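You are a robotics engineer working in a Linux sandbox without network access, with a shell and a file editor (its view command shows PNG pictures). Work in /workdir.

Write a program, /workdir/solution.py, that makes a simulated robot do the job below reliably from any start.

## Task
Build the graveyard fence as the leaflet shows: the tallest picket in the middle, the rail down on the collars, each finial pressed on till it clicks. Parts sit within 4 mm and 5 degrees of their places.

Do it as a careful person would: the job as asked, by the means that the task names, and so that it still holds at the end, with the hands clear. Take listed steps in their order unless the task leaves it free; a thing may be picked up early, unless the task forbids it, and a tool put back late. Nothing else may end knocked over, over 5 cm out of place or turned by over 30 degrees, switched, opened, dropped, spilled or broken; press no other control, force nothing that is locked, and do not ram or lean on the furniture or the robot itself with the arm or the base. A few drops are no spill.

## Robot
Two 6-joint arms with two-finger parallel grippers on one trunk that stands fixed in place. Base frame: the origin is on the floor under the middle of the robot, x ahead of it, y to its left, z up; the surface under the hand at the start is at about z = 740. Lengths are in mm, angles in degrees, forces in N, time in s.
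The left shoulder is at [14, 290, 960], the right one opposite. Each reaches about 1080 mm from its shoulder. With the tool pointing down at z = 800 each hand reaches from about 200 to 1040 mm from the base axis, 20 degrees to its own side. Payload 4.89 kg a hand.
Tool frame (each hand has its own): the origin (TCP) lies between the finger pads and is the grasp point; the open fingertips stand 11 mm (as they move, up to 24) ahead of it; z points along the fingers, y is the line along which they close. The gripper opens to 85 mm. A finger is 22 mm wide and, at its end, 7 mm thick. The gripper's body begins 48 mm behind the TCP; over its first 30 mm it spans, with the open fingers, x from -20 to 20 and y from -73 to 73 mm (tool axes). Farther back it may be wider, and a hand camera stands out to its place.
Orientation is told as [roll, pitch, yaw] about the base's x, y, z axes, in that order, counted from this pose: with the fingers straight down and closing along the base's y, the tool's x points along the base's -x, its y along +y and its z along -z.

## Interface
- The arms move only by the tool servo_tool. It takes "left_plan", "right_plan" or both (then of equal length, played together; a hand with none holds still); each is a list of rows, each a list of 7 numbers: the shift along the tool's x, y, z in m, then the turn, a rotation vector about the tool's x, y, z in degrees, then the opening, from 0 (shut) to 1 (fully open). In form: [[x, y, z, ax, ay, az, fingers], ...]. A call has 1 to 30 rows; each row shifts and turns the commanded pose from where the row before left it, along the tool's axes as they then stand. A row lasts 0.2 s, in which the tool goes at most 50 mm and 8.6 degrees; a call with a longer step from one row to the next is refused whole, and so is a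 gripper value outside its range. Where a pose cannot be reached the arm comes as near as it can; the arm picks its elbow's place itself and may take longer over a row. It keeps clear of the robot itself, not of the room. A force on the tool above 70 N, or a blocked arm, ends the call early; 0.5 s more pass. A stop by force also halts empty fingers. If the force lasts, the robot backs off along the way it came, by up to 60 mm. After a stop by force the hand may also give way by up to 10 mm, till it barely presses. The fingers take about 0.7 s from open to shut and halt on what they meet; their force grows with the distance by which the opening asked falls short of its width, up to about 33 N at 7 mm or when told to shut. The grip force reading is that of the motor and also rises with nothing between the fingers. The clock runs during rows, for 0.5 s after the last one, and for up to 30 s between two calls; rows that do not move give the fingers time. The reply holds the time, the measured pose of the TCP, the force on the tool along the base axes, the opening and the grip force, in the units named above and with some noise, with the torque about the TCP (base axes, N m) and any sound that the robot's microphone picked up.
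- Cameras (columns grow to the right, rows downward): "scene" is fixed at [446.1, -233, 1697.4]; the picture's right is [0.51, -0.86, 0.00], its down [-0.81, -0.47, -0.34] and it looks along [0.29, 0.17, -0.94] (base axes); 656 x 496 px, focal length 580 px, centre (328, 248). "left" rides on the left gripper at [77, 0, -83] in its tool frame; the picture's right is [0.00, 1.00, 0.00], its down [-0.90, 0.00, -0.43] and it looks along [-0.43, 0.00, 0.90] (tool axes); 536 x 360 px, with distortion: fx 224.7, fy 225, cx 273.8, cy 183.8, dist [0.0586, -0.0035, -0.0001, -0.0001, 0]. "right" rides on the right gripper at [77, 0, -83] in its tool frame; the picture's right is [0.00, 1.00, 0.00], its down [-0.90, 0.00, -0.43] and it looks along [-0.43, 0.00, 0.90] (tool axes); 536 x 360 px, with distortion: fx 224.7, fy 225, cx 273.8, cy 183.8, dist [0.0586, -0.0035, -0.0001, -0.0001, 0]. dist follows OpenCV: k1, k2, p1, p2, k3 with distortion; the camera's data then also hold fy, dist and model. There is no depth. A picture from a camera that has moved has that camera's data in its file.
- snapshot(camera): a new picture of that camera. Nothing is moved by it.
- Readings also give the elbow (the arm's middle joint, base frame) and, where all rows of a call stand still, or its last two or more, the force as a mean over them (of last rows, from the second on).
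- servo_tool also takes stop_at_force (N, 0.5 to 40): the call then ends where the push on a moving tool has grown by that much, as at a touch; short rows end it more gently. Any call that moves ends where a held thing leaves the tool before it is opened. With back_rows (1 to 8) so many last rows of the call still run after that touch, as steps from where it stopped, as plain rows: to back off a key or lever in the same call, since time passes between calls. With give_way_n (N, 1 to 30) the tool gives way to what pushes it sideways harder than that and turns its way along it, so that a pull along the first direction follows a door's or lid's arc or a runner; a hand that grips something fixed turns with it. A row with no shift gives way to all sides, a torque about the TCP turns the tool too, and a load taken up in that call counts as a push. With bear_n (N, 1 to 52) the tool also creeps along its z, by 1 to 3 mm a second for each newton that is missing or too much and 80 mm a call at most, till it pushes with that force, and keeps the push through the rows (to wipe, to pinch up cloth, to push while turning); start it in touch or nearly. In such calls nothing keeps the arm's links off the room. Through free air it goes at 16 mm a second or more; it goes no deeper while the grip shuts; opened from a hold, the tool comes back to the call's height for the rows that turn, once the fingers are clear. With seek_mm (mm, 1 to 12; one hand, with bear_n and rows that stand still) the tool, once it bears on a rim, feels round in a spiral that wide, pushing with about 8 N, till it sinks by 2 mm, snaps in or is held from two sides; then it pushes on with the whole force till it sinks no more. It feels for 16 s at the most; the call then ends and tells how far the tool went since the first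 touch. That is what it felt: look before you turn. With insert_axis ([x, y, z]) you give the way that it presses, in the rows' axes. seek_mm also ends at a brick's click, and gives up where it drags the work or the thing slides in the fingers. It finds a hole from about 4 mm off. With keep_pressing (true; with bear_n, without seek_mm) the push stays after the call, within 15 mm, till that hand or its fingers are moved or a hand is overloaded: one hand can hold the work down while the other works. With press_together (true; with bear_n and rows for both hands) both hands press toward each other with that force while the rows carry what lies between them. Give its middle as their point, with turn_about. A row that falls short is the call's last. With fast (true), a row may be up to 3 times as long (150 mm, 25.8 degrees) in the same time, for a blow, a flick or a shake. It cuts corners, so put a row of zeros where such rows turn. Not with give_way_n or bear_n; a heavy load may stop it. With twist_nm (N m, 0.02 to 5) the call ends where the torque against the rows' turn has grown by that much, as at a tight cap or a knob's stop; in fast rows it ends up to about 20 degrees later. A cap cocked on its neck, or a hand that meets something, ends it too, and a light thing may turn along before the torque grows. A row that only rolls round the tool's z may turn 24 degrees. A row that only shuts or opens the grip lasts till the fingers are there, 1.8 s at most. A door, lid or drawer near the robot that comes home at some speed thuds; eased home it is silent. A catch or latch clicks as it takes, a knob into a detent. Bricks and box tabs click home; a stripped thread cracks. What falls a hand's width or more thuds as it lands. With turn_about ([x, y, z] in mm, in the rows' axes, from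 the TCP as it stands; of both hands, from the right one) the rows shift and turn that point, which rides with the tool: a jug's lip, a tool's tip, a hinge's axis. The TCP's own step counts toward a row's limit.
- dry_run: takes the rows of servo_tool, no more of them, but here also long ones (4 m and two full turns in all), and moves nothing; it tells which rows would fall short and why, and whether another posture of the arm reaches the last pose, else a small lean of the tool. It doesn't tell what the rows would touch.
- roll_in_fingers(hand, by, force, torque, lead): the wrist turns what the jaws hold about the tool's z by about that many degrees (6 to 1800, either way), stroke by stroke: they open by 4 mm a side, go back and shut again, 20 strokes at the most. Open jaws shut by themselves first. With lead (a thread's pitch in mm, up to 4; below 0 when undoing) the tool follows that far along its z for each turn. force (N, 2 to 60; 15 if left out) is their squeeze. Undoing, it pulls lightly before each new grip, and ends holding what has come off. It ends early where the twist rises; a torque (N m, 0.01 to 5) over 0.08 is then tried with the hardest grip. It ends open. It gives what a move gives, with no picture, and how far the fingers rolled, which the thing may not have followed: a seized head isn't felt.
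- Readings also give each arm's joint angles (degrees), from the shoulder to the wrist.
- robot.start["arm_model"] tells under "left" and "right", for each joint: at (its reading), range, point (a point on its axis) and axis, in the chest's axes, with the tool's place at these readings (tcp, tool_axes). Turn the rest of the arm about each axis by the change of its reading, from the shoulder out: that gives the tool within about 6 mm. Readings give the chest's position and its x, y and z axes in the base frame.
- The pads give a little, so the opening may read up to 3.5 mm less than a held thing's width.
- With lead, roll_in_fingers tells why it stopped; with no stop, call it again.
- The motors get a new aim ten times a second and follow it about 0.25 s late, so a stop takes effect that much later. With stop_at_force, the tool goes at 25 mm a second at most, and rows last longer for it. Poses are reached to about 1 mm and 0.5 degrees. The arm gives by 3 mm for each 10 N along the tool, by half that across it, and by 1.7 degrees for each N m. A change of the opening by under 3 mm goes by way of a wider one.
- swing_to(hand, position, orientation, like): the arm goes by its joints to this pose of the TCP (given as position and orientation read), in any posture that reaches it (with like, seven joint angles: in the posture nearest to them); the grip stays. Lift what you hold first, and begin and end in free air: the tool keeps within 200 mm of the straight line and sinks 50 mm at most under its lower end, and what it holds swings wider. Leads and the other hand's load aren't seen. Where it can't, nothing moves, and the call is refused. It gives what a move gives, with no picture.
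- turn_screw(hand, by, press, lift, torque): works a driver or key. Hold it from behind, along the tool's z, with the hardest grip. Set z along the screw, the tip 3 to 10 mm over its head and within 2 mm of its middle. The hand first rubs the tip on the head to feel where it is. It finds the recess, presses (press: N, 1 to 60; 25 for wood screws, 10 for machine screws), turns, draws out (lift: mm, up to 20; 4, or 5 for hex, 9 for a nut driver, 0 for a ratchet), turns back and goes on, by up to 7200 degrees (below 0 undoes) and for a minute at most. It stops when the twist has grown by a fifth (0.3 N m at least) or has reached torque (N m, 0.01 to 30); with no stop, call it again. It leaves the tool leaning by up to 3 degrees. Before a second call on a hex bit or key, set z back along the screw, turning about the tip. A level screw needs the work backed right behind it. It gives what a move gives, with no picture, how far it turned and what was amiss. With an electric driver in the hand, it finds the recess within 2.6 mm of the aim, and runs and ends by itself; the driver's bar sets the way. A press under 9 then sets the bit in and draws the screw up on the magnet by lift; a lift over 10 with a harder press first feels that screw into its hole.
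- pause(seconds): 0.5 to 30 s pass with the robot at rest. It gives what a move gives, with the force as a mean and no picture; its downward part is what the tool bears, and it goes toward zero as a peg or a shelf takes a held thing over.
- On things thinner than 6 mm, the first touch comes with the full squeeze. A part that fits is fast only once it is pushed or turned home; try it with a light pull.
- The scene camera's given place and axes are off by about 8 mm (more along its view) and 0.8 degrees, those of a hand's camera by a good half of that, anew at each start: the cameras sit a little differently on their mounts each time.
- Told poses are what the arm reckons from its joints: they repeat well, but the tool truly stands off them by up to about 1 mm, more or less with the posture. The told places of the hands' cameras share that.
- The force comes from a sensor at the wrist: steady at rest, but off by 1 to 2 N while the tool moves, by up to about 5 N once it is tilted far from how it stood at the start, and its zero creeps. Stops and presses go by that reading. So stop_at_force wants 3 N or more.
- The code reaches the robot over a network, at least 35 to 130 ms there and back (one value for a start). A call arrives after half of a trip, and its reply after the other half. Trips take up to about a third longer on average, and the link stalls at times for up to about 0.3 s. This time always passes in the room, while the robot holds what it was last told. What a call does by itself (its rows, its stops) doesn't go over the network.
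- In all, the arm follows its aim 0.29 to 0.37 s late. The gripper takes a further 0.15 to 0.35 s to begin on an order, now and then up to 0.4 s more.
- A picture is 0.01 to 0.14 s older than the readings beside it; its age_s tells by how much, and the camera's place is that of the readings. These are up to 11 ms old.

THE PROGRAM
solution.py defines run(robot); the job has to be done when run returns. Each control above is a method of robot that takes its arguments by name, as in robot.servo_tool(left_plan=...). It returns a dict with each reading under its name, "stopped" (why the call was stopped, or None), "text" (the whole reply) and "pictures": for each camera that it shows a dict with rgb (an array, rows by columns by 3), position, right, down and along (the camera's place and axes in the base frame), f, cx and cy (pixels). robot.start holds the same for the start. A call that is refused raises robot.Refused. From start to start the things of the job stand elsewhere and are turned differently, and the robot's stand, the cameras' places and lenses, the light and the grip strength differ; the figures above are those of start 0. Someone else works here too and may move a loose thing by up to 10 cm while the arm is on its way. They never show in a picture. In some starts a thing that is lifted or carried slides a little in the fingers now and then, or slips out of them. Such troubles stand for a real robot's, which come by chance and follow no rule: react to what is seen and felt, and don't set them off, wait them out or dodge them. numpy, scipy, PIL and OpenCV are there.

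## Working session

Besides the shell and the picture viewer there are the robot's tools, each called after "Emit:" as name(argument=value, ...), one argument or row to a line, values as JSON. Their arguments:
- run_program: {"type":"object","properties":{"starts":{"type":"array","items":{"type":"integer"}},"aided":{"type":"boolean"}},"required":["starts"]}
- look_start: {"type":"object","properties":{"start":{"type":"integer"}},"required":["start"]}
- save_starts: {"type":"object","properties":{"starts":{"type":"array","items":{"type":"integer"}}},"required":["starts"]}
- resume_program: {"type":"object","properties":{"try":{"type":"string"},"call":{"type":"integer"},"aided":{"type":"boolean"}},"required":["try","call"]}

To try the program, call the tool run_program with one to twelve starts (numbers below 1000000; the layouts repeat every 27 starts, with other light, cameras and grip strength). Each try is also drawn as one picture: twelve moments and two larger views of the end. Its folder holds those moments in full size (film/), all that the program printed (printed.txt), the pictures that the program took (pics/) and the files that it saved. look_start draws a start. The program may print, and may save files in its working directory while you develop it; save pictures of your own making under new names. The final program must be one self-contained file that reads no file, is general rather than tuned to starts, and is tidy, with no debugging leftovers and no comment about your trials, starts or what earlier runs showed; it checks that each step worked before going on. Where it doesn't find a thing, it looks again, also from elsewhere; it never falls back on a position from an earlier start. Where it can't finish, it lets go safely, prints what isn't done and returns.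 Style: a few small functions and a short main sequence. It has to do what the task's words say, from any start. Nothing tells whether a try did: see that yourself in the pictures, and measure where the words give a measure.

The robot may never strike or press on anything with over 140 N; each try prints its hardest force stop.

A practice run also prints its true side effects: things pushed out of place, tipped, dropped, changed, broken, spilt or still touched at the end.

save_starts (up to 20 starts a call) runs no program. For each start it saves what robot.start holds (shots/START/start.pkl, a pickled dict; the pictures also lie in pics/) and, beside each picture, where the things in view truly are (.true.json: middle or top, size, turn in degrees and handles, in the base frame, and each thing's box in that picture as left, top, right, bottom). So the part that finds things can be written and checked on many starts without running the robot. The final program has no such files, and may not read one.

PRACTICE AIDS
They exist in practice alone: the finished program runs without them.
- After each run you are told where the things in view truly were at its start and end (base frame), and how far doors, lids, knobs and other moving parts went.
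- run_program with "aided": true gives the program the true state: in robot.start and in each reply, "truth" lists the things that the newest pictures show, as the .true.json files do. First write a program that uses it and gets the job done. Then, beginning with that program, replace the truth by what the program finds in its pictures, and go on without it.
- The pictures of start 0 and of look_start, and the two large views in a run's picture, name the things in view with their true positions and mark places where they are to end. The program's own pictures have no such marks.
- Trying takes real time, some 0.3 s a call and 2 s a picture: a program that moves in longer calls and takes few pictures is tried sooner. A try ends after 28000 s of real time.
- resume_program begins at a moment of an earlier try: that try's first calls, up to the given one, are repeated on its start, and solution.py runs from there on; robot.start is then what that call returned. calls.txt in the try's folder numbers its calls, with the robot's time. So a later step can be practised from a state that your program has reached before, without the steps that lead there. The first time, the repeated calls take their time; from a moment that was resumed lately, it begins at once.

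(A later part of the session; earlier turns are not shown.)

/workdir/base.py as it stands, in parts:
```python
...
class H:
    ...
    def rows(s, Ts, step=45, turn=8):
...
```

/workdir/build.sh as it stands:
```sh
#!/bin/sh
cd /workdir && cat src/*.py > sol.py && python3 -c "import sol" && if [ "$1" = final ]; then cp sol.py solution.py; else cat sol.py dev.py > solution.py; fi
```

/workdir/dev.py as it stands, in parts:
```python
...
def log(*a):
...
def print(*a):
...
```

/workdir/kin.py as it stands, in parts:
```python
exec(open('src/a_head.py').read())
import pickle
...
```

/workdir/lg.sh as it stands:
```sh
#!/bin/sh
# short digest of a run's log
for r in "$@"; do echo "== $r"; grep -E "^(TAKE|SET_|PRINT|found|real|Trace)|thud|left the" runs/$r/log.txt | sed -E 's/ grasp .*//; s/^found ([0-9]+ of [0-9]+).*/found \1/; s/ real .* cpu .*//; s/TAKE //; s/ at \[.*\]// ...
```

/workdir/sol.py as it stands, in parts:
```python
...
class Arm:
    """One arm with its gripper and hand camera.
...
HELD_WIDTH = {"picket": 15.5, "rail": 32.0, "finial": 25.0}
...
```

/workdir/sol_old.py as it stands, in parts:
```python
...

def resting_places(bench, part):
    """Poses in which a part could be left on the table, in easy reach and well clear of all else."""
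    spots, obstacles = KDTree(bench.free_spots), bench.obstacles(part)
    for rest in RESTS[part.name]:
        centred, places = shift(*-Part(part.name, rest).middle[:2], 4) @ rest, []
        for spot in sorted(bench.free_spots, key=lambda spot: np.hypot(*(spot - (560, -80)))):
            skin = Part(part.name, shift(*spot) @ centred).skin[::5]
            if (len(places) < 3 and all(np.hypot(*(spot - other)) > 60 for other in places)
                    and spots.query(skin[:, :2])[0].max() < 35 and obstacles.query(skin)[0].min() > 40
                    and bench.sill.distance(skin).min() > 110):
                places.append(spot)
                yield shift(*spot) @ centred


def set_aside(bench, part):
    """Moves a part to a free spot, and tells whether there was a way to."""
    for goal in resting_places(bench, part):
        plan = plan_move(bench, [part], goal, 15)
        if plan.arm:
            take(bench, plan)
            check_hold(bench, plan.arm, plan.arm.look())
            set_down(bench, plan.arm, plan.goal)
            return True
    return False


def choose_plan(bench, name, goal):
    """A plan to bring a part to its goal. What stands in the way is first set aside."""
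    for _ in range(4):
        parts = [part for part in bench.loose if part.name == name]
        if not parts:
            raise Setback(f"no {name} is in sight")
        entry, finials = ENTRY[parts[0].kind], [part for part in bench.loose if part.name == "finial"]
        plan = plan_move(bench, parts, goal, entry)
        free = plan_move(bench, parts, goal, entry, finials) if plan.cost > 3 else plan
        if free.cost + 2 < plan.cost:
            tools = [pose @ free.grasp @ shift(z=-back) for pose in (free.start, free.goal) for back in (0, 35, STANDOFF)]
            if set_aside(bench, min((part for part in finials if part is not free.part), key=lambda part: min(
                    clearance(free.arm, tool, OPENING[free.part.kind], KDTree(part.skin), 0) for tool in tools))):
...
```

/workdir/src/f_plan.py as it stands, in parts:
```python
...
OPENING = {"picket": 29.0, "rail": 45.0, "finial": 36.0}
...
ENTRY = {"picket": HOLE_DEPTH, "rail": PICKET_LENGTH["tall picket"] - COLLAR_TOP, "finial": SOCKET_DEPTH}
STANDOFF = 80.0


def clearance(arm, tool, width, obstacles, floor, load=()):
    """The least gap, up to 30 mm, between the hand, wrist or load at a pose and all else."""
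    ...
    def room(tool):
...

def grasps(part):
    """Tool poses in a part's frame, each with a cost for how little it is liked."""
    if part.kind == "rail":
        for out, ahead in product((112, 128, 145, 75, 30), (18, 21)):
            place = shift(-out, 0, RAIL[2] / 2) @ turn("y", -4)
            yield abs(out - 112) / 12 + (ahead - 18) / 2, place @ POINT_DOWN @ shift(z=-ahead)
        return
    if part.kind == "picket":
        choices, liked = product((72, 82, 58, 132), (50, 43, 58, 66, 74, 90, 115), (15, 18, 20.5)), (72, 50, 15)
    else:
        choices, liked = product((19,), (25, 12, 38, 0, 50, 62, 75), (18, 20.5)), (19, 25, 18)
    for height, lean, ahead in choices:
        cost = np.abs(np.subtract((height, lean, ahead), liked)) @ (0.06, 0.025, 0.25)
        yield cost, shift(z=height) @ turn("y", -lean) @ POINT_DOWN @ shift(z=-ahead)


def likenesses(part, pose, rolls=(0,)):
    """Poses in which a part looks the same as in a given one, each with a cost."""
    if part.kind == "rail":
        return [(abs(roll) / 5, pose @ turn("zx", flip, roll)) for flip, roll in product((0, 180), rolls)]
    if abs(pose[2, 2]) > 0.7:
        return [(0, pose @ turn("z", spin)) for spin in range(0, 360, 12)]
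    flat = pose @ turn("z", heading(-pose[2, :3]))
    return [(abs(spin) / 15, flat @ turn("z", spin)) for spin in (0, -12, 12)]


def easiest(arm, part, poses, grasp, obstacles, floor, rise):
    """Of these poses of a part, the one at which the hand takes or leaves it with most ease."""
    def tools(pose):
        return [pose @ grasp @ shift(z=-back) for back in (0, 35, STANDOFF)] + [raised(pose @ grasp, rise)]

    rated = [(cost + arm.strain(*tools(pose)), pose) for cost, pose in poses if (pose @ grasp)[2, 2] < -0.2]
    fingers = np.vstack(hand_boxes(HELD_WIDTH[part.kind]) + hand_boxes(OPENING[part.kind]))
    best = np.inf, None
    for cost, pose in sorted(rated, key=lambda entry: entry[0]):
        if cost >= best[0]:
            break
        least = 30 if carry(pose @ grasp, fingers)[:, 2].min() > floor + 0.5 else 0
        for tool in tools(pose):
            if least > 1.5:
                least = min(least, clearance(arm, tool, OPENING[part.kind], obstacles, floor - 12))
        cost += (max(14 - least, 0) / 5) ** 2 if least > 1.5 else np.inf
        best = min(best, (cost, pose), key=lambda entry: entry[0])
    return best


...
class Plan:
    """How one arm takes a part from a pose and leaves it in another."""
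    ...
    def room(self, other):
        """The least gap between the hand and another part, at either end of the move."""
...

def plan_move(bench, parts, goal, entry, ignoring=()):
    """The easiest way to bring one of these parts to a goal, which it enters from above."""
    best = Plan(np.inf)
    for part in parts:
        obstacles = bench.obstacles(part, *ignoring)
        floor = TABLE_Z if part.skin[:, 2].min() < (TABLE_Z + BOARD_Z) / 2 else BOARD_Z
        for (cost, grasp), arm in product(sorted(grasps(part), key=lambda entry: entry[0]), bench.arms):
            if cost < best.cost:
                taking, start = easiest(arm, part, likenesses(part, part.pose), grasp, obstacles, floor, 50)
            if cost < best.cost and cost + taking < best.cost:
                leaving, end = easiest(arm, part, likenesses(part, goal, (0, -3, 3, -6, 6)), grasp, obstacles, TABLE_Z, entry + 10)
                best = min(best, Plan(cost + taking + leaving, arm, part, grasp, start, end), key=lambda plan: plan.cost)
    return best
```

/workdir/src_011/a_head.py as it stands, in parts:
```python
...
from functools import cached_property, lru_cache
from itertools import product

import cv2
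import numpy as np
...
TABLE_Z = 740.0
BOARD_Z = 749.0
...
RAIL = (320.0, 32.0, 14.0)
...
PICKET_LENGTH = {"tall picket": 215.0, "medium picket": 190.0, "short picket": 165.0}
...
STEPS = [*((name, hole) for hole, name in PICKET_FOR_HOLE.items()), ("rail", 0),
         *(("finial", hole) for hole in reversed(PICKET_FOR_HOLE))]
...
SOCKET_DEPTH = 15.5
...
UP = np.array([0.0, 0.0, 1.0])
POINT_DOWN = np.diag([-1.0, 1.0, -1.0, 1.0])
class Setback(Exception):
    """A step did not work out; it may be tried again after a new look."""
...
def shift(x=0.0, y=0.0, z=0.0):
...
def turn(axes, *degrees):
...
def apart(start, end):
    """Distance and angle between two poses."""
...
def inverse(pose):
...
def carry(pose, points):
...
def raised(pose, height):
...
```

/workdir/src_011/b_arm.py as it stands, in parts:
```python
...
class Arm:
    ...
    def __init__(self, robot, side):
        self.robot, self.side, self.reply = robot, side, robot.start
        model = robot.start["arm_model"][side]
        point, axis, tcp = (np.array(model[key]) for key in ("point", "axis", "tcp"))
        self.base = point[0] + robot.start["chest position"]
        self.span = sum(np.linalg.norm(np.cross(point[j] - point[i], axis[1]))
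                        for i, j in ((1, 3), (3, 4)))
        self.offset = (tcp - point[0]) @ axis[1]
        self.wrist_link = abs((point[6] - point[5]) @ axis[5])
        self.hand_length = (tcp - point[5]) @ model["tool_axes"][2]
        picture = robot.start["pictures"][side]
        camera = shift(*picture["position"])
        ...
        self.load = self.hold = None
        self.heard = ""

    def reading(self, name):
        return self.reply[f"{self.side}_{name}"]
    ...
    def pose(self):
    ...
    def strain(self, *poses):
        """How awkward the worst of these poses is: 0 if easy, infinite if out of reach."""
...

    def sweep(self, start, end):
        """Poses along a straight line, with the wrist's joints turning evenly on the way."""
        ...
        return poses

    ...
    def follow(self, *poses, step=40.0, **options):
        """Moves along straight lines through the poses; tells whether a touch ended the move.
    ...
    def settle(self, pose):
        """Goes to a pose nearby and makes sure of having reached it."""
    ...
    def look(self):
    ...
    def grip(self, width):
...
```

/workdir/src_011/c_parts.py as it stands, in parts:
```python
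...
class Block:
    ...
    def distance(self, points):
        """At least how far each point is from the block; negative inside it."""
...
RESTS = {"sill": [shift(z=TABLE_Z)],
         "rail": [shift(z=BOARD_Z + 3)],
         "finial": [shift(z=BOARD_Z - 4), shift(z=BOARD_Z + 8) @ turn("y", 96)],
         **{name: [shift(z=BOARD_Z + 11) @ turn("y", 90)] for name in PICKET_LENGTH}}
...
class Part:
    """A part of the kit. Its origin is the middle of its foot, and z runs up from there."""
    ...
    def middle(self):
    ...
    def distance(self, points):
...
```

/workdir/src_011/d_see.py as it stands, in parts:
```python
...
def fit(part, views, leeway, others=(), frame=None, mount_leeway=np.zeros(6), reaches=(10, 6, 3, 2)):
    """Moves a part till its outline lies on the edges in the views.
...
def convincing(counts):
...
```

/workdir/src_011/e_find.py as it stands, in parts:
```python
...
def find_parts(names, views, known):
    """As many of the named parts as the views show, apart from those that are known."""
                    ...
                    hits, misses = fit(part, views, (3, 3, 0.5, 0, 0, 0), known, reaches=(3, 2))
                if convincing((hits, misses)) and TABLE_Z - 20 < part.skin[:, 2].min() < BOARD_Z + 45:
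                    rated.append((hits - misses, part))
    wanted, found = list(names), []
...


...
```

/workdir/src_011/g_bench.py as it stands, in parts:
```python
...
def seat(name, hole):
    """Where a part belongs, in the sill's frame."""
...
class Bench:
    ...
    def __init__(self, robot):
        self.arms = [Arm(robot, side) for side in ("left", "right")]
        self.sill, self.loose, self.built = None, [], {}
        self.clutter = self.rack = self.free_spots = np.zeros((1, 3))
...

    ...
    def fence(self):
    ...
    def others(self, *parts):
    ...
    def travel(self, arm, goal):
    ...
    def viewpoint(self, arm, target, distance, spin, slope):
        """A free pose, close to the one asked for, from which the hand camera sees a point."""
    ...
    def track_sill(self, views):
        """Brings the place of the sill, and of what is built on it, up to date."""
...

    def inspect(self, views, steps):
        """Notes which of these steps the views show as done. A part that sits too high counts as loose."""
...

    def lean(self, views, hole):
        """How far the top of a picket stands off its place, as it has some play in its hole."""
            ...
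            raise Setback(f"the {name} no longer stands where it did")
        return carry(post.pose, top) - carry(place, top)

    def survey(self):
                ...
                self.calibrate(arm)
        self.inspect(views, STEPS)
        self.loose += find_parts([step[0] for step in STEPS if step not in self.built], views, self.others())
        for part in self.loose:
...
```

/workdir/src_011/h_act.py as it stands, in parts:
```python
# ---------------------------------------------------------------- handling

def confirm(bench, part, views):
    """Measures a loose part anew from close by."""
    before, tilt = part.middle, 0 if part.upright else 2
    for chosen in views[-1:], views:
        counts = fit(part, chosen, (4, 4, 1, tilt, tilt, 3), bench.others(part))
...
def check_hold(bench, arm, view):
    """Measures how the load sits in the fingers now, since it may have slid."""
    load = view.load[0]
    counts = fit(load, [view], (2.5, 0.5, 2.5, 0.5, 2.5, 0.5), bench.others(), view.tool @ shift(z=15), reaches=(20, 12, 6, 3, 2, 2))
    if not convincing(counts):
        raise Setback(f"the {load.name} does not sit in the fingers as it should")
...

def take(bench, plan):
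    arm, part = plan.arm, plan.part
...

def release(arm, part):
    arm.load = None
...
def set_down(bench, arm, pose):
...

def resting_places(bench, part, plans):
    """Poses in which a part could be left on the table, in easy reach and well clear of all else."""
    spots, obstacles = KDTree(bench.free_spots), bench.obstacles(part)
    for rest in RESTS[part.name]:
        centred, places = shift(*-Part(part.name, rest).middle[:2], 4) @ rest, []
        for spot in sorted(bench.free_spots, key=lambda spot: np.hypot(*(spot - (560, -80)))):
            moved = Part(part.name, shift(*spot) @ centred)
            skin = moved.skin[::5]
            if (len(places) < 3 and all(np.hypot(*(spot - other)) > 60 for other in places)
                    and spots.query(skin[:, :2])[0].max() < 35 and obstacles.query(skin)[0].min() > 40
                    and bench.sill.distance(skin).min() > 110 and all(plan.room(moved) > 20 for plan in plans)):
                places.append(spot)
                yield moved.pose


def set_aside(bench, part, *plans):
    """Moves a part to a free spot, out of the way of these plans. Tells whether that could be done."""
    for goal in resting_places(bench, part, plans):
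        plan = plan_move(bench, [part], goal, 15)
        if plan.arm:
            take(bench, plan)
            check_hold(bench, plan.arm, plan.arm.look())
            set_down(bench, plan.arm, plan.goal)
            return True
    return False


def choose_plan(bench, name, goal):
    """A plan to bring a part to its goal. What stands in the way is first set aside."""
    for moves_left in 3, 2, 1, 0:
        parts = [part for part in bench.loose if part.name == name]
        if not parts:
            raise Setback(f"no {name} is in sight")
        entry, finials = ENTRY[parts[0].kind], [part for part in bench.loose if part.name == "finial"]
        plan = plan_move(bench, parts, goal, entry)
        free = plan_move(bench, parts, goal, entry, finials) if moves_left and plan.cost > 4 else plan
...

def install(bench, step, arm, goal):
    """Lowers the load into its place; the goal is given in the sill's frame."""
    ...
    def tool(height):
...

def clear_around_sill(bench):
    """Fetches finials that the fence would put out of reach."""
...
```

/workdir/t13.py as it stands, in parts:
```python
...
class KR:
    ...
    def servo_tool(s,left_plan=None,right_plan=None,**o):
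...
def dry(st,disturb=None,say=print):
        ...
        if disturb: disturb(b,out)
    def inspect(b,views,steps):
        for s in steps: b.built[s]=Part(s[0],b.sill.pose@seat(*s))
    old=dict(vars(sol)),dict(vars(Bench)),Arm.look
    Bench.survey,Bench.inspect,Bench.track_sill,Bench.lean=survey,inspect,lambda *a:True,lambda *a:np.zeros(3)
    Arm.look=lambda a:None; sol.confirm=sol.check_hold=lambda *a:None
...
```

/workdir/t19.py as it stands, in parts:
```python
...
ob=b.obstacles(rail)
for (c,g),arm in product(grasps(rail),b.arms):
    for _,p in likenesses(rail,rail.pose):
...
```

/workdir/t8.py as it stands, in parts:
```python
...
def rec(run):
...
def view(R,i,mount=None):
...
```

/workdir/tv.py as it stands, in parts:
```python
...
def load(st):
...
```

```bash
cd /workdir && ./build.sh && grep -B8 -A3 "does not sit" runs/011_start58/log.txt | cut -c1-150; for r in 010_start27 011_start58 011_start64; do awk '/^TAKE/{t=$0} /^INSTALL/{f=1} f&&/fit /{print FILENAME, $0; f=0}' runs/$r/log.txt | cut -c1-150; done
```

```text
      miss -0.09 -0.20 -0.08 0.08 0.20 0.17
   send 230 r 6  t445 [ 434.3 -433.5  824.7] F [-0.5  0.4 -0.4] w 25.9  
      miss -0.38 0.37 0.51 -0.00 -0.00 -0.00
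INSTALL ('finial', 0) real 621 cpu 42
   send 231 r 22  t450 [ 702.4  -84.6 1013.6] F [-1.  -0.5 -0.7] w 25.3  
      miss -0.07 0.32 0.28 -0.01 -0.13 0.26
  look 67 call 232
  fit finial [67] 38 21 moved [-0.2 -0.5  2.2  1.1  0.  -0. ] err [ 1.8 -0.2 -1.4] tilt 0.9/4
PRINT Setback: the finial does not sit in the fingers as it should
SET_DOWN [ 433.3 -440.4  739.6] real 627 cpu 43
   send 233 r 22  t455 [ 434.4 -433.3  801. ] F [-0.3  0.4  0.3] w 25.3  
      miss -0.83 0.25 -0.84 -0.19 -0.20 -0.19
runs/010_start27/log.txt   fit tall picket [17] 86 2 moved [-0.5 -0.1 -0.1 -0.   0.2 -0. ] err [ 0.1 -0.5 -1. ] tilt 0.1/1
runs/010_start27/log.txt   fit medium picket [22] 84 4 moved [-0.6  0.1  0.2  0.2  0.2 -0. ] err [ 0.8 -0.4 -1. ] tilt 0.4/1
runs/010_start27/log.txt   fit medium picket [27] 90 2 moved [-2.1  0.1 -2.8  0.2  2.2 -0. ] err [ 0.4 -0.1 -1.2] tilt 2.4/3
runs/010_start27/log.txt   fit short picket [73] 82 1 moved [-0.7 -0.   0.1 -0.   0.2  0. ] err [ 0.2 -0.4 -0.6] tilt 0.0/0
runs/010_start27/log.txt   fit short picket [78] 96 0 moved [ 5.  -0.1 -5.8 -0.   0.  -0. ] err [ 4.7 -1.  -4. ] tilt 0.3/1
runs/010_start27/log.txt   fit rail [84] 31 2 moved [ 0.4  0.3 -0.2  0.   0.   0.2] err [ 0.6  0.7 -1.6] tilt 2.9/2
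runs/010_start27/log.txt   fit finial [89] 54 4 moved [ 0.3 -0.2 -0.1 -0.1 -0.5  0. ] err [ 0.4  0.5 -2.1] tilt 0.8/0
runs/010_start27/log.txt   fit finial [94] 51 6 moved [-0.3 -0.   0.2 -0.2  0.1  0. ] err [ 1.1  0.4 -1.7] tilt 0.2/0
runs/010_start27/log.txt   fit finial [99] 51 6 moved [ 0.3 -0.2  0.6  0.  -0.7  0. ] err [ 0.5  0.1 -1.5] tilt 1.0/1
runs/010_start27/log.txt   fit finial [104] 52 5 moved [ 0.4 -0.2  0.5 -0.3 -0.4  0. ] err [ 0.7  0.2 -2.2] tilt 0.4/0
runs/010_start27/log.txt   fit finial [109] 52 6 moved [ 0.7 -0.2 -0.2  0.  -0.4  0. ] err [ 1.   0.3 -1.5] tilt 0.1/1
runs/011_start58/log.txt   fit tall picket [17] 82 2 moved [-1.  -0.1  0.3  0.1  0.8 -0. ] err [ 0.4 -0.3  0.2] tilt 0.9/1
runs/011_start58/log.txt   fit medium picket [22] 87 0 moved [-1.2  0.3 -3.8  0.3  1.8 -0. ] err [-1.3 -1.2 -0.1] tilt 1.9/3
runs/011_start58/log.txt   fit medium picket [27] 76 2 moved [-1.1 -0.1  0.5  0.   1.  -0. ] err [ 0.6 -0.3  0.5] tilt 0.6/1
runs/011_start58/log.txt   fit short picket [32] 74 3 moved [-0.  -0.2  0.1 -0.1  0.2  0. ] err [ 0.1 -0.1 -0.2] tilt 0.1/0
runs/011_start58/log.txt   fit short picket [37] 82 0 moved [-0.7  0.1 -1.6  0.2  0.2  0. ] err [ 0.5 -0.2 -0.2] tilt 0.1/0
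runs/011_start58/log.txt   fit rail [42] 49 1 moved [ 0.4 -0.  -5.8  0.   2.8  0.1] err [-0.  -1.5 -0.6] tilt 2.9/3
runs/011_start58/log.txt   fit finial [47] 59 5 moved [-0.3 -0.2  0.2 -0.2 -1.1 -0. ] err [-0.1  0.2 -0.5] tilt 1.6/1
runs/011_start58/log.txt   fit finial [52] 50 8 moved [ 0.6 -0.2  0.2 -0.1 -0.  -0. ] err [ 0.2 -0.9 -0.6] tilt 0.5/0
runs/011_start58/log.txt   fit finial [57] 48 14 moved [ 0.3 -0.1 -0.4  0.  -0.5  0. ] err [-0.2 -0.3 -0.3] tilt 0.6/1
runs/011_start58/log.txt   fit finial [62] 55 7 moved [ 0.5 -0.4 -0.3 -0.1 -1.2 -0. ] err [-0.2 -0.1 -0.8] tilt 1.6/0
runs/011_start58/log.txt   fit finial [67] 38 21 moved [-0.2 -0.5  2.2  1.1  0.  -0. ] err [ 1.8 -0.2 -1.4] tilt 0.9/4
runs/011_start58/log.txt   fit finial [77] 53 10 moved [-0.6 -0.2  0.4 -0.3  0.1 -0. ] err [ 0.4  0.2 -1. ] tilt 0.7/1
runs/011_start64/log.txt   fit tall picket [17] 81 0 moved [-3.2  0.1 -0.1  0.2  2.6 -0. ] err [-1.2  0.8  0.2] tilt 2.7/5
runs/011_start64/log.txt   fit medium picket [22] 66 1 moved [0.2 0.5 0.6 0.3 0.1 0. ] err [-0.7 -0.1 -0.4] tilt 0.4/1
runs/011_start64/log.txt   fit medium picket [27] 47 0 moved [-0.6 -0.1  0.1  0.1  0.1 -0. ] err [-0.8 -0.2 -0.2] tilt 0.4/1
runs/011_start64/log.txt   fit short picket [32] 66 1 moved [-0.4  0.1  0.1 -0.   0.4  0. ] err [-0.2  0.1 -0.3] tilt 0.5/1
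runs/011_start64/log.txt   fit short picket [37] 77 2 moved [-0.3  0.1  0.8  0.2  0.1 -0. ] err [-0.6  0.1 -0.6] tilt 0.2/1
runs/011_start64/log.txt   fit rail [42] 32 1 moved [-0.2 -0.4 -1.   0.1  0.1 -0.1] err [ 0.1  1.  -0.8] tilt 0.3/2
runs/011_start64/log.txt   fit finial [47] 51 6 moved [ 0.5 -0.  -0.4 -0.  -0.6  0. ] err [ 0.1  0.2 -0.4] tilt 0.9/0
runs/011_start64/log.txt   fit finial [52] 50 6 moved [-0.3  0.   0.1 -0.1  1.2  0. ] err [ 1.5  0.2 -0.7] tilt 1.0/0
runs/011_start64/log.txt   fit finial [57] 44 17 moved [ 0.5 -0.4  0.7  1.1 -1.3 -0. ] err [ 0.4  0.1 -0.1] tilt 1.6/4
runs/011_start64/log.txt   fit finial [62] 53 5 moved [ 0.6  0.2 -0.1  0.  -0.9  0. ] err [-0.5  0.5 -0.4] tilt 0.7/0
runs/011_start64/log.txt   fit finial [67] 54 6 moved [ 1.3  0.1 -0.1 -0.2 -1.4  0. ] err [ 0.1 -0.3 -0.8] tilt 1.1/1
```

```bash
cd /workdir && cat > t20.py <<'E'
"""hold fits with several leeways"""
from t8 import *
import glob
L={'now':(2.5,.5,2.5,.5,2.5,.5),'mid':(2.5,.5,2.5,1.5,2.5,1.5),'wide':(4,1,4,4,4,4)}
E={}
for f in sorted(glob.glob('runs/01[01]*/rec.pkl')):
    run=f.split('/')[1]; R=rec(run)
    for i,r in enumerate(R):
        if r['load'] and not R[i-1]['load']:
            v=view(R,i); p=v.load[0]; P0=p.pose; out=[]
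            mid={'rail':7,'finial':28}.get(p.name) or PICKET_LENGTH[p.name]/2
            t=min([t for t in r['truth'] if p.name in t['name']],key=lambda t:np.linalg.norm(carry(P0,(0,0,mid))-t['centre']))
            big=False
            for k,l in L.items():
                p.pose=P0; h,m=fit(p,[v],l,v.parts,v.tool@shift(z=15),reaches=(20,12,6,3,2,2))
                e=carry(p.pose,(0,0,mid))-t['centre']; tilt=np.degrees(np.arccos(min(1,p.pose[2,2])))
                E.setdefault((p.kind,k),[]).append([*e,tilt-t['tilt'],h,m]); out.append('%s %d/%d %s t%.1f/%d'%(k,h,m,e.round(1),tilt,t['tilt']))
                big|=np.linalg.norm(e[:2])>2.5 or t['tilt']>2 and p.kind!='rail' or m>h/3
            if big: print(run[4:],i,p.kind,*out,sep=' | ')
for k,e in sorted(E.items()): print(k,len(e),np.mean(e,0),np.std(e,0))
E
python3 t20.py
```

```text
start27 | 27 | picket | now 90/2 [ 0.6 -0.2 -1.1] t2.7/3 | mid 91/1 [ 0.7 -0.3 -1.1] t2.8/3 | wide 92/0 [ 0.8 -0.3 -1.1] t2.9/3
start32 | 17 | finial | now 66/7 [ 0.4  0.1 -1.7] t92.7/96 | mid 67/7 [ 0.4  0.1 -1.6] t92.6/96 | wide 66/8 [ 0.6  0.2 -1.9] t93.8/96
start45 | 66 | finial | now 43/17 [ 0.9  0.2 -0.8] t0.7/0 | mid 44/16 [ 0.7  0.1 -0.8] t0.3/0 | wide 43/16 [ 0.8  0.1 -0.7] t0.8/0
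start58 | 22 | picket | now 87/0 [-1.3 -1.2 -0.1] t1.9/3 | mid 86/1 [-1.3 -1.2 -0.1] t1.9/3 | wide 87/0 [-0.9 -1.1 -0. ] t2.2/3
start58 | 67 | finial | now 39/21 [ 1.7 -0.2 -1.4] t1.0/4 | mid 53/5 [ 1.7  0.  -1.4] t3.0/4 | wide 57/5 [ 1.8  0.  -1.4] t3.3/4
start64 | 17 | picket | now 81/0 [-1.2  0.8  0.2] t2.7/5 | mid 80/1 [-1.1  0.8  0.2] t2.8/5 | wide 81/0 [-0.4  0.2  0.4] t3.8/5
start64 | 57 | finial | now 43/16 [0.1 0.1 0. ] t2.0/4 | mid 55/6 [ 0.4  0.4 -0.2] t3.8/4 | wide 54/8 [0.1 0.4 0. ] t4.1/4
start66 | 32 | picket | now 77/1 [-1.6 -0.8 -0.3] t1.0/4 | mid 77/1 [-1.6 -0.7 -0.4] t1.0/4 | wide 75/2 [-0.9 -0.8 -0.2] t1.6/4
('finial', 'mid') 89 [ 0.52  0.11 -0.62  0.89 52.63  6.94] [0.6  0.57 0.75 0.84 4.69 2.91]
('finial', 'now') 89 [ 0.51  0.1  -0.62  0.8  52.33  7.22] [0.61 0.58 0.75 0.98 4.97 3.49]
('finial', 'wide') 89 [ 0.42  0.08 -0.59  1.35 52.62  6.9 ] [0.78 0.57 0.79 0.95 4.42 2.84]
('picket', 'mid') 80 [ 0.11 -0.05 -0.03 -0.27 78.31  0.93] [0.6  0.55 0.65 0.61 7.93 1.07]
('picket', 'now') 80 [ 0.1  -0.04 -0.03 -0.29 78.26  0.97] [0.6  0.55 0.66 0.61 7.86 1.11]
('picket', 'wide') 80 [ 0.21 -0.08  0.   -0.13 78.25  0.95] [0.61 0.57 0.65 0.54 7.86 1.06]
('rail', 'mid') 15 [ 0.25  0.38 -0.55 -0.59 40.47  1.13] [0.29 0.94 0.92 1.06 7.03 1.02]
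('rail', 'now') 15 [ 0.27  0.37 -0.51 -0.65 40.4   1.2 ] [0.3  0.94 0.88 1.09 7.09 0.98]
('rail', 'wide') 15 [ 0.23  0.39 -0.68 -0.26 41.33  0.6 ] [0.28 0.95 0.89 1.02 6.64 0.88]
```

```bash
cd /workdir && grep -h -E "fit (tall|medium|short|rail|finial).*\[([0-9]+, ){6}[0-9]+\]" runs/011_start58/log.txt runs/011_start65/log.txt runs/010_start27/log.txt | sed -E 's/\[([0-9]+)(, [0-9]+)+\]/\1/; s/ picket//; s/moved \[ *([^ ]+) +([^ ]+) +([^ ]+).*/z\3/; s/  fit //' | tr '\n' '|' | fold -w 200; echo; grep -h -A3 -E "send .* 6  t.*w (3[56]|2[89]|4[45])" runs/011*/log.txt | grep -E "fit " | awk '{n=($3=="picket")?4:3; k=$2; h=$(n+1); m=$(n+2); if(!(k in H)||h-m<H[k]) H[k]=h-m} END{for(k in H) print k,H[k]}'
```

```text
tall 0 192 997 z-1.|medium 0 151 696 z0.3|medium 0 166 789 z-3.1|short 0 131 465 z-3.3|short 0 65 501 z4.4|rail 0 16 616 z6.8|finial 0 0 343 z0.|finial 0 10 305 z-5.8|finial 0 0 337 z0.|finial 0 0 295
 z-0.|finial 0 6 153 z6.7|tall 68 668 62 z0.8|medium 68 370 46 z-2.3|medium 68 520 64 z-3.6|short 68 260 33 z-4.1|short 68 409 51 z-1.4|rail 68 519 22 z0.1|finial 68 326 47 z-0.3|finial 68 237 24 z0.6
|finial 68 235 29 z-0.6|finial 68 203 27 z0.4|finial 68 4 174 z1.6|tall 0 158 767 z-0.6|medium 0 120 674 z-8.8|medium 0 134 707 z2.5|short 0 107 514 z8.8|short 0 133 696 z3.1|rail 0 25 569 z2.2|finial
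 0 6 136 z-2.7|finial 0 0 75 z0.|finial 0 5 228 z1.8|finial 0 17 146 z-1.7|finial 0 15 250 z-7.1|tall 42 833 41 z0.5|medium 42 534 50 z0.8|medium 42 779 34 z0.4|short 42 485 76 z0.2|short 42 731 41 z0
.5|rail 42 90 356 z0.2|finial 42 9 153 z2.5|finial 42 2 162 z-0.|finial 42 0 321 z0.|finial 42 0 0 z0.|finial 42 0 236 z-0.|tall 49 828 76 z0.3|medium 49 824 43 z0.6|medium 49 837 33 z0.4|short 49 676
 43 z0.6|short 49 689 40 z-0.5|rail 49 92 455 z0.4|finial 49 0 128 z0.|finial 49 5 102 z0.8|finial 49 5 223 z0.3|finial 49 3 281 z-0.|finial 49 4 230 z-0.|tall 56 861 44 z0.2|medium 56 630 33 z0.4|med
ium 56 840 49 z0.3|short 56 640 36 z0.3|short 56 780 36 z0.1|rail 56 120 453 z-0.6|finial 56 10 254 z3.2|finial 56 0 241 z0.2|finial 56 20 257 z1.1|finial 56 8 103 z-1.8|finial 56 5 225 z-7.|tall 0 11
4 681 z1.6|medium 0 90 327 z-0.|medium 0 104 670 z3.9|short 0 97 290 z0.7|short 0 87 614 z0.1|rail 0 3 387 z7.4|finial 0 3 224 z3.7|finial 0 2 164 z-6.1|finial 0 4 354 z6.6|finial 0 0 0 z0.|finial 0 1
3 155 z0.1|tall 42 518 29 z-0.8|medium 42 299 12 z-0.4|medium 42 660 46 z0.|short 42 89 219 z-1.4|short 42 78 502 z2.7|rail 42 29 290 z1.6|finial 42 3 284 z-0.3|finial 42 0 152 z0.|finial 42 4 259 z-1
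.2|finial 42 4 40 z2.4|finial 42 3 90 z-3.1|tall 61 772 69 z-0.1|medium 61 637 42 z-0.3|medium 61 731 42 z0.2|short 61 68 284 z-0.1|short 61 100 574 z-0.|rail 61 50 346 z3.7|finial 61 0 48 z0.|finial 
61 0 0 z0.|finial 61 2 293 z-5.|finial 61 0 147 z0.|finial 61 18 310 z-1.2|
finial 75
tall 169
rail 98
short 154
medium 157
```

```bash
cd /workdir && python3 - <<'E'
def sub(f,a,b):
    s=open(f).read(); assert s.count(a)==1,(f,a,s.count(a)); open(f,'w').write(s.replace(a,b))
sub('src/b_arm.py','''        self.heard = ""

    def reading''','''        self.heard, self.failed_grasps = "", []

    def reading''')
sub('src/b_arm.py','''    def sweep(self''','''    def doubt(self, pose):
        """A cost for grasping at a pose close to one where that has failed."""
        return sum(4 * np.exp(-np.hypot(*np.divide(apart(pose, failed), (12, 25))) ** 2)
                   for failed in self.failed_grasps)

    def sweep(self''')
s=open('src/f_plan.py').read()
a=s.index('def grasps(part)'); b=s.index('def likenesses')
s=s[:a]+'''def grasps(part, askew):
    """Tool poses in a part's frame, each with a cost for how little it is liked.

    A rail that is only to be fetched may be taken askew."""
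    if part.kind == "rail":
        rolls = (0, -12, 12, -24, 24) if askew else (0,)
        for out, roll, ahead in product((112, 128, 145, 75, 30), rolls, (18, 21)):
            cost = (out / 150 if askew else abs(out - 112) / 12) + abs(roll) / 8 + (ahead - 18) / 2
            yield cost, shift(-out, 0, RAIL[2] / 2) @ turn("yx", -4, roll) @ POINT_DOWN @ shift(z=-ahead)
        return
    if part.kind == "picket":
        heights, leans, aheads = (72, 82, 58, 132), (50, 43, 58, 66, 74, 90, 115), (15, 18, 20.5)
    else:
        heights, leans, aheads = (19,), (25, 12, 38, 0, 50, 62, 75), (18, 20.5)
    for height, lean, ahead in product(heights, leans, aheads):
        cost = 0.06 * abs(height - heights[0]) + 0.025 * abs(lean - leans[0]) + 0.25 * (ahead - aheads[0])
        yield cost, shift(z=height) @ turn("y", -lean) @ POINT_DOWN @ shift(z=-ahead)


'''+s[b:]
s=s.replace('''    rated = [(cost + arm.strain(*tools(pose)), pose) for cost, pose in poses if (pose @ grasp)[2, 2] < -0.2]
''','''    rated = [(cost + arm.strain(*tools(pose)) + arm.doubt(pose @ grasp), pose)
             for cost, pose in poses if (pose @ grasp)[2, 2] < -0.2]
''')
a=s.index('def plan_move')
s=s[:a]+'''def plan_move(bench, parts, goal, entry, ignoring=(), askew=False):
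    """The easiest way to bring one of these parts to a goal, which it enters from above."""
    best = Plan(np.inf)
    for part in parts:
        obstacles = bench.obstacles(part, *ignoring)
        floor = TABLE_Z if part.skin[:, 2].min() < (TABLE_Z + BOARD_Z) / 2 else BOARD_Z
        starts, goals = likenesses(part, part.pose), likenesses(part, goal, (0, -3, 3, -6, 6))
        for (cost, grasp), arm in product(sorted(grasps(part, askew), key=by_cost), bench.arms):
            if cost >= best.cost:
                break
            taking, start = easiest(arm, part, starts, grasp, obstacles, floor, LIFT)
            if cost + taking < best.cost:
                leaving, end = easiest(arm, part, goals, grasp, obstacles, TABLE_Z, entry + 10)
                if cost + taking + leaving < best.cost:
                    best = Plan(cost + taking + leaving, arm, part, grasp, start, end)
    return best


'''
s=s.replace('key=lambda entry: entry[0]','key=by_cost').replace('STANDOFF = 80.0\n','STANDOFF = 80.0\nLIFT = 50.0\nby_cost = itemgetter(0)\n')
open('src/f_plan.py','w').write(s)
sub('src/a_head.py','from itertools import product\n','from itertools import product\nfrom operator import itemgetter\n')
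sub('src/e_find.py','''                if convincing((hits, misses)) and TABLE_Z - 20 < part.skin[:, 2].min() < BOARD_Z + 45:
''','''                bottom = part.skin[:, 2].min()
                if convincing((hits, misses)) and TABLE_Z - 20 < bottom < BOARD_Z + 45:
                    part.pose = raised(part.pose, max(TABLE_Z - bottom, 0))
''')

s=open('src/g_bench.py').read()
a=s.index('    def inspect'); b=s.index('    def lean')
s=s[:a]+'''    def inspect(self, views, step):
        """Notes whether the views show a step as done. A part that may not be home yet counts as loose."""
        place, was_built, rated = self.sill.pose @ seat(*step), self.built.get(step), []
        for height in [0] if was_built else np.arange(0, ENTRY[step[0].split()[-1]] + 6, 12):
            part = Part(step[0], raised(place, height))
            hits, misses = fit(part, views, (1, 1, 4, 2, 2, 0.5), self.others(was_built), part.pose, reaches=(6, 3, 2))
            rated.append((misses - hits, part))
        doubt, part = min(rated, key=by_cost)
        if was_built:
            if doubt > 40:
                del self.built[step]
        elif doubt < -20:
            if part.name != "finial" and abs(part.skin[:, 2] - Part(part.name, place).skin[:, 2]).max() < 3:
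                self.built[step] = Part(part.name, place)
            else:
                self.loose.append(part)

    def review(self, views):
        """Checks what is built, and has a close look at the place that comes next."""
        for step in STEPS:
            if step not in self.built:
                place = carry(self.sill.pose @ seat(*step), 50 * UP)
                arm = min(self.arms, key=lambda arm: abs(place[1] - arm.base[1]))
                self.travel(arm, self.viewpoint(arm, place, 210, 0, 30))
                views = [*views, arm.look()]
            self.inspect(views, step)
            if step not in self.built:
                return

'''+s[b:]
s=s.replace('self.inspect(views, STEPS)','self.review(views)')
s=s.replace('''self.loose += find_parts([step[0] for step in STEPS if step not in self.built], views, self.others())''','''wanted = [step[0] for step in STEPS if step not in self.built]
        self.loose += find_parts(wanted[len(self.loose):], views, self.others())''')
s=s.replace('self.sill, self.loose, self.built = None, [], {}','self.sill, self.loose, self.vacated, self.built = None, [], [], {}')
open('src/g_bench.py','w').write(s)

s=open('src/h_act.py').read()
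s=s.replace('''    counts = fit(load, [view], (2.5, 0.5, 2.5, 0.5, 2.5, 0.5), bench.others(), view.tool @ shift(z=15), reaches=(20, 12, 6, 3, 2, 2))
''','''    counts = fit(load, [view], (3, 0.7, 3, 2, 3, 2), bench.others(), view.tool @ shift(z=15),
                 reaches=(20, 12, 6, 3, 2, 2))
''')
a=s.index('def take'); b=s.index('def release')
s=s[:a]+'''def close_on(bench, arm, part, grasp, views):
    """Slides the open fingers over a part and shuts them. If they land on the table, they stay just above."""
    if arm.follow(part.pose @ grasp, step=5, stop_at_force=6):
        short = apart(arm.pose, part.pose @ grasp)[0]
        if short > 4:
            raise Setback(f"the fingers met something at the {part.name}")
        grasp = grasp @ shift(z=-short - 1.5)
    confirm(bench, part, [*views, arm.look()])
    arm.settle(part.pose @ grasp)
    arm.load, arm.hold = part, inverse(grasp)
    arm.grip(0)
    if not arm.holding:
        raise Setback(f"the fingers missed the {part.name}")


def take(bench, plan):
    arm, part = plan.arm, plan.part
    part.pose = plan.start
    arm.failed_grasps.append(part.pose @ plan.grasp)
    arm.grip(OPENING[part.kind])
    bench.travel(arm, part.pose @ plan.grasp @ shift(z=-STANDOFF))
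    views = [arm.look()]
    confirm(bench, part, views)
    bench.loose.remove(part)
    arm.follow(part.pose @ plan.grasp @ shift(z=-35), step=20)
    try:
        close_on(bench, arm, part, plan.grasp, views)
    except Setback:
        release(arm, part)
        raise
    arm.failed_grasps.pop()


'''+s[b:]
a=s.index('def resting_places'); b=s.index('def choose_plan')
s=s[:a]+'''def resting_places(bench, part):
    """Poses in which a part could be left: where its like has been, or on bare and level wood."""
    yield from (old.pose for old in bench.vacated if old.name == part.name)
    spots = KDTree(bench.free_spots)
    for rest in RESTS[part.name]:
        centred = shift(*-Part(part.name, rest).middle[:2], 4) @ rest
        skin = Part(part.name, centred).skin[::5, :2]
        for spot in sorted(bench.free_spots, key=lambda spot: np.hypot(*(spot - (560, -80)))):
            if spots.query(skin + spot)[0].max() < 35:
                yield shift(*spot) @ centred


def set_aside(bench, part, *plans):
    """Moves a part to a free spot, out of the way of these plans. Tells whether that could be done."""
    obstacles, tried = bench.obstacles(part), [part.pose]
    from_all, from_sill = (8, 20) if part.kind == "rail" else (40, 110)
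    for goal in resting_places(bench, part):
        moved = Part(part.name, goal)
        if (len(tried) < 8 and all(max(apart(goal, other)) > 40 for other in tried)
                and obstacles.query(moved.skin[::5])[0].min() > from_all
                and bench.sill.distance(moved.skin).min() > from_sill
                and all(plan.room(moved) > 20 for plan in plans)):
            tried.append(goal)
            plan = plan_move(bench, [part], goal, 15, askew=True)
            if plan.arm:
                take(bench, plan)
                plan.arm.follow(raised(plan.arm.pose, LIFT), step=12)
                set_down(bench, plan.arm, plan.goal)
                return True
    return False


def perched(part, place):
    """Whether a loose part already sits over its place in the fence."""
    return np.hypot(*(part.pose - place)[:2, 3]) < 6 and abs(part.pose[2, 2]) > 0.95


'''+s[b:]
s=s.replace('''        entry, finials =''','''        parts = [part for part in parts if perched(part, goal)] or parts
        entry, finials =''')
a=s.index('def install'); b=s.index('def clear_around_sill')
s=s[:a]+'''def lower(arm, seated):
    """Lowers the load towards the tool pose at which it is seated; tells whether it went home."""
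    def short():
        return arm.pose[2, 3] - seated[2, 3]

    arm.heard = ""
    arm.follow(raised(seated, -4), step=5, stop_at_force=12)
    if arm.load.kind == "finial" and "snap" not in arm.heard and short() < SOCKET_DEPTH - 6:
        arm.follow(raised(seated, -8), step=3, stop_at_force=25)
    return "snap" in arm.heard or short() < 3


def install(bench, step, arm, goal):
    """Brings the load home into its place; the goal is given in the sill's frame."""
    part, entry = arm.load, ENTRY[arm.load.kind]
    views, lean = [], np.zeros(2)

    def tool(height, offset=(0, 0)):
        return shift(*(lean + offset), height) @ bench.sill.pose @ goal @ inverse(arm.hold)

    def measure():
        views.append(arm.look())
        check_hold(bench, arm, views[-1])
        if not bench.track_sill(views) and part.kind != "finial":
            raise Setback("the sill is no longer where it was")

    bench.travel(arm, tool(entry + 15, (-50, 0)))
    measure()
    for offset in (0, 0), (0, 0), (-2, 0), (2, 0), (0, -2), (0, 2):
        arm.follow(tool(entry + (30 if part.kind == "finial" else 10)), step=15)
        measure()
        if part.kind == "finial":
            lean[:] = bench.lean(views[-1:], step[1])
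        arm.follow(tool(entry + 3, offset), step=15)
        arm.settle(tool(entry + 3, offset))
        if lower(arm, tool(0, offset)):
            if np.hypot(*(lean + offset)) > 1:
                arm.follow(shift(*-(lean + offset)) @ arm.pose)
            return
        arm.follow(tool(entry + 5, offset), step=10)
    raise Setback(f"the {part.name} does not go home")


def build(bench, step):
    place = bench.sill.pose @ seat(*step)
    plan = choose_plan(bench, step[0], place)
    arm, part, goal = plan.arm, plan.part, inverse(bench.sill.pose) @ plan.goal
    take(bench, plan)
    above = part.pose[2, 3] - place[2, 3]
    if not perched(part, place):
        bench.vacated.append(Part(part.name, part.pose))
        arm.follow(raised(arm.pose, LIFT), step=12)
        install(bench, step, arm, goal)
    elif part.kind != "finial" or not lower(arm, raised(arm.pose, -above)):
        arm.follow(raised(arm.pose, ENTRY[part.kind] + 20 - above), step=8)
        install(bench, step, arm, goal)
    release(arm, part)
    if part.kind == "finial":
        bench.built[step] = Part(part.name, bench.sill.pose @ seat(*step))
    bench.inspect([arm.look()], step)
    if step not in bench.built:
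        raise Setback(f"the {part.name} does not sit right")


'''+s[b:]
open('src/h_act.py','w').write(s)
sub('src/g_bench.py','return carry(post.pose, top) - carry(place, top)','return (carry(post.pose, top) - carry(place, top))[:2]')
E
sed -i 's/    def inspect(b,views,steps):/    def inspect(b,views,s):/; s/        for s in steps: b.built\[s\]/        b.built[s]/; s/lambda \*a:np.zeros(3)/lambda *a:np.zeros(2)/' t13.py; ./build.sh && python3 t13.py 0 1 5 18
```

```text
0 tL0.7L58 mR3.3L66 mL0.9L58 sR4.4L66 sL0.5L58 rR4.8L4 fR0.8L25 fR0.9L25 fR1.0L25 fR1.1L25 fR0.7L25 <The fence is built.> rows 1030 17s
1 fR0.1L25 down[516, -174] tL0.6L58 mR0.8L58 mL0.6L58 sR0.5L58 sL0.2L50 rL1.0L4 fR0.7L25 fR0.7L25 fR0.8L25 fR0.8L25 fR0.8L25 <The fence is built.> rows 1119 9s
5 tL0.6L58 mL0.6L58 mR1.3L58 sL0.2L50 sR1.2L58 rL1.1L4 fL0.8L25 fR0.7L25 fL0.8L25 fR0.8L25 <Setback: the finial cannot be brought to its place> <Setback: the finial cannot be brought to its place> <Setback: the finial cannot be brought to its place> rows 1015 9s
18 tL0.6L58 mL0.9L58 mL0.6L58 sL0.5L50 sL0.5L58 rR1.3L4 fR0.8L25 fR0.6L25 fR0.7L25 fR0.7L25 fR0.8L25 <The fence is built.> rows 971 8s
```

```bash
cd /workdir && python3 - <<'E'
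s=open('src/h_act.py').read()
a=s.index('def resting_places'); b=s.index('def perched')
s=s[:a]+'''def resting_places(bench, part, plans):
    """Poses in which a part could be left, clear of all else: where its like has been, or on bare wood."""
    spots, obstacles = KDTree(bench.free_spots), bench.obstacles(part)
    from_all, from_sill = (8, 20) if part.kind == "rail" else (40, 110)

    def clear(pose):
        moved = Part(part.name, pose)
        return (obstacles.query(moved.skin[::5])[0].min() > from_all
                and bench.sill.distance(moved.skin).min() > from_sill
                and all(plan.room(moved) > 20 for plan in plans))

    yield from filter(clear, (old.pose for old in bench.vacated if old.name == part.name))
    for rest in RESTS[part.name]:
        centred, chosen = shift(*-Part(part.name, rest).middle[:2], 4) @ rest, []
        skin = Part(part.name, centred).skin[::5, :2]
        for spot in sorted(bench.free_spots, key=lambda spot: np.hypot(*(spot - HANDY_SPOT))):
            if (len(chosen) < 3 and all(np.hypot(*(spot - other)) > 60 for other in chosen)
                    and spots.query(skin + spot)[0].max() < 35 and clear(shift(*spot) @ centred)):
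                chosen.append(spot)
                yield shift(*spot) @ centred


def set_aside(bench, part, *plans):
    """Moves a part to a free spot, out of the way of these plans. Tells whether that could be done."""
    for goal in resting_places(bench, part, plans):
        plan = plan_move(bench, [part], goal, 15, askew=True)
        if plan.arm:
            take(bench, plan)
            plan.arm.follow(raised(plan.arm.pose, LIFT), step=12)
            set_down(bench, plan.arm, plan.goal)
            return True
    return False


'''+s[b:]
s=s.replace('''handling

''','''handling

HANDY_SPOT = (560, -80)


''',1)
open('src/h_act.py','w').write(s)
E
./build.sh && python3 t13.py 5; cat >> t19.py <<'E'
b.vacated=[Part('rail',view(R,41).parts[0].pose)]
b.vacated=[p for p in view(R,40).parts if p.name=='rail']
for goal in resting_places(b,rail,()):
    t0=time.time(); p=plan_move(b,[rail],goal,15,askew=True); print(goal[:3,3],p.cost,p.arm and (p.arm.side,p.start@p.grasp),time.time()-t0)
E
sed -i 's/grasps(rail)/[]/' t19.py; python3 t19.py
```

```text
5 fR7.3L75 down[529, -120] tL0.6L58 mL0.6L58 mR1.3L58 sL0.2L50 sR1.2L58 rL1.1L4 fL0.8L25 fR0.7L25 fL0.8L25 fR0.8L25 fR1.2L38 <The fence is built.> rows 1216 9s
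rail [[   0.04   -0.93    0.38  790.  ]
 [   1.      0.03   -0.02 -159.12]
 [   0.01    0.38    0.93  747.57]
 [   0.      0.      0.      1.  ]] 740.0 [{'name': 'fence rail', 'centre': [792.0, -159.0, 753.0], 'size': [320.0, 32.0, 14.0], 'yaw': -92.0, 'tilt': 23, 'foot_top_z': [740.0, 767.0]}]
[ 733.73 -153.91  756.59] 3.9902383207301013 ('right', array([[  -0.03,   -1.  ,    0.04,  790.92],
       [  -1.  ,    0.04,    0.08, -190.66],
       [  -0.08,   -0.03,   -1.  ,  771.7 ],
       [   0.  ,    0.  ,    0.  ,    1.  ]])) 0.397230863571167
```

```bash
cd /workdir && cat > drop.py <<'E'


# ================= practice only: let go of parts on the way, to test the recovery
ATTEMPTS = 9
_send2 = Arm.send
def send(self, rows, **o):
    if 'rng' not in LAST: LAST['rng'] = np.random.default_rng(int(self.robot.start['pictures']['left']['rgb'].sum())); LAST['drops'] = 0
    rng = LAST['rng']
    if self.load is None or self.opening: LAST['fuse'] = None
    elif LAST.get('fuse') is None:
        doomed = LAST['drops'] < 4 and LAST.get('last') != len(LAST['bench'].built) and rng.random() < {'picket': .3, 'rail': .5, 'finial': .35}[self.load.kind]
        LAST['fuse'] = int(rng.integers(4, 44)) if doomed else 10 ** 6
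    if LAST.get('fuse') is not None and len(rows) > 1:
        k = LAST['fuse']; LAST['fuse'] -= len(rows)
        if k < len(rows):
            LAST['drops'] += 1; LAST['last'] = len(LAST['bench'].built); LAST['fuse'] = None
            wide = (HELD_WIDTH[self.load.kind] + 8) / 85
            if o: plan = [[*map(float, r), 0.] for r in rows[:min(k, len(rows) - 4)]] + [[0.] * 6 + [wide]]
            else: plan = [[*map(float, r), wide * (i >= k)] for i, r in enumerate(rows[:k + 3])]
            self.reply = self.robot.servo_tool(**{self.side + '_plan': plan}); LAST['n'] += 1
            log('DROP', self.load.name, 'at', (self.pose @ self.hold)[:3, 3], 'descent' if o else '', self.reply.get('heard'))
            self.aim = self.pose; self.opening = wide * 85
            raise Setback('test drop ' + self.load.name)
    return _send2(self, rows, **o)
Arm.send = send
E
cat > build.sh <<'E'
#!/bin/sh
cd /workdir && cat src/*.py > sol.py && python3 -c "import sol" && case "$1" in final) cp sol.py solution.py;; drop) cat sol.py dev.py drop.py > solution.py;; *) cat sol.py dev.py > solution.py;; esac
E
sed -i 's/\^(TAKE|SET_|/^(TAKE|SET_|DROP|/' lg.sh; ./build.sh drop; python3 -c "import solution" ; rm -f log.txt
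```

```text
(no output)
```

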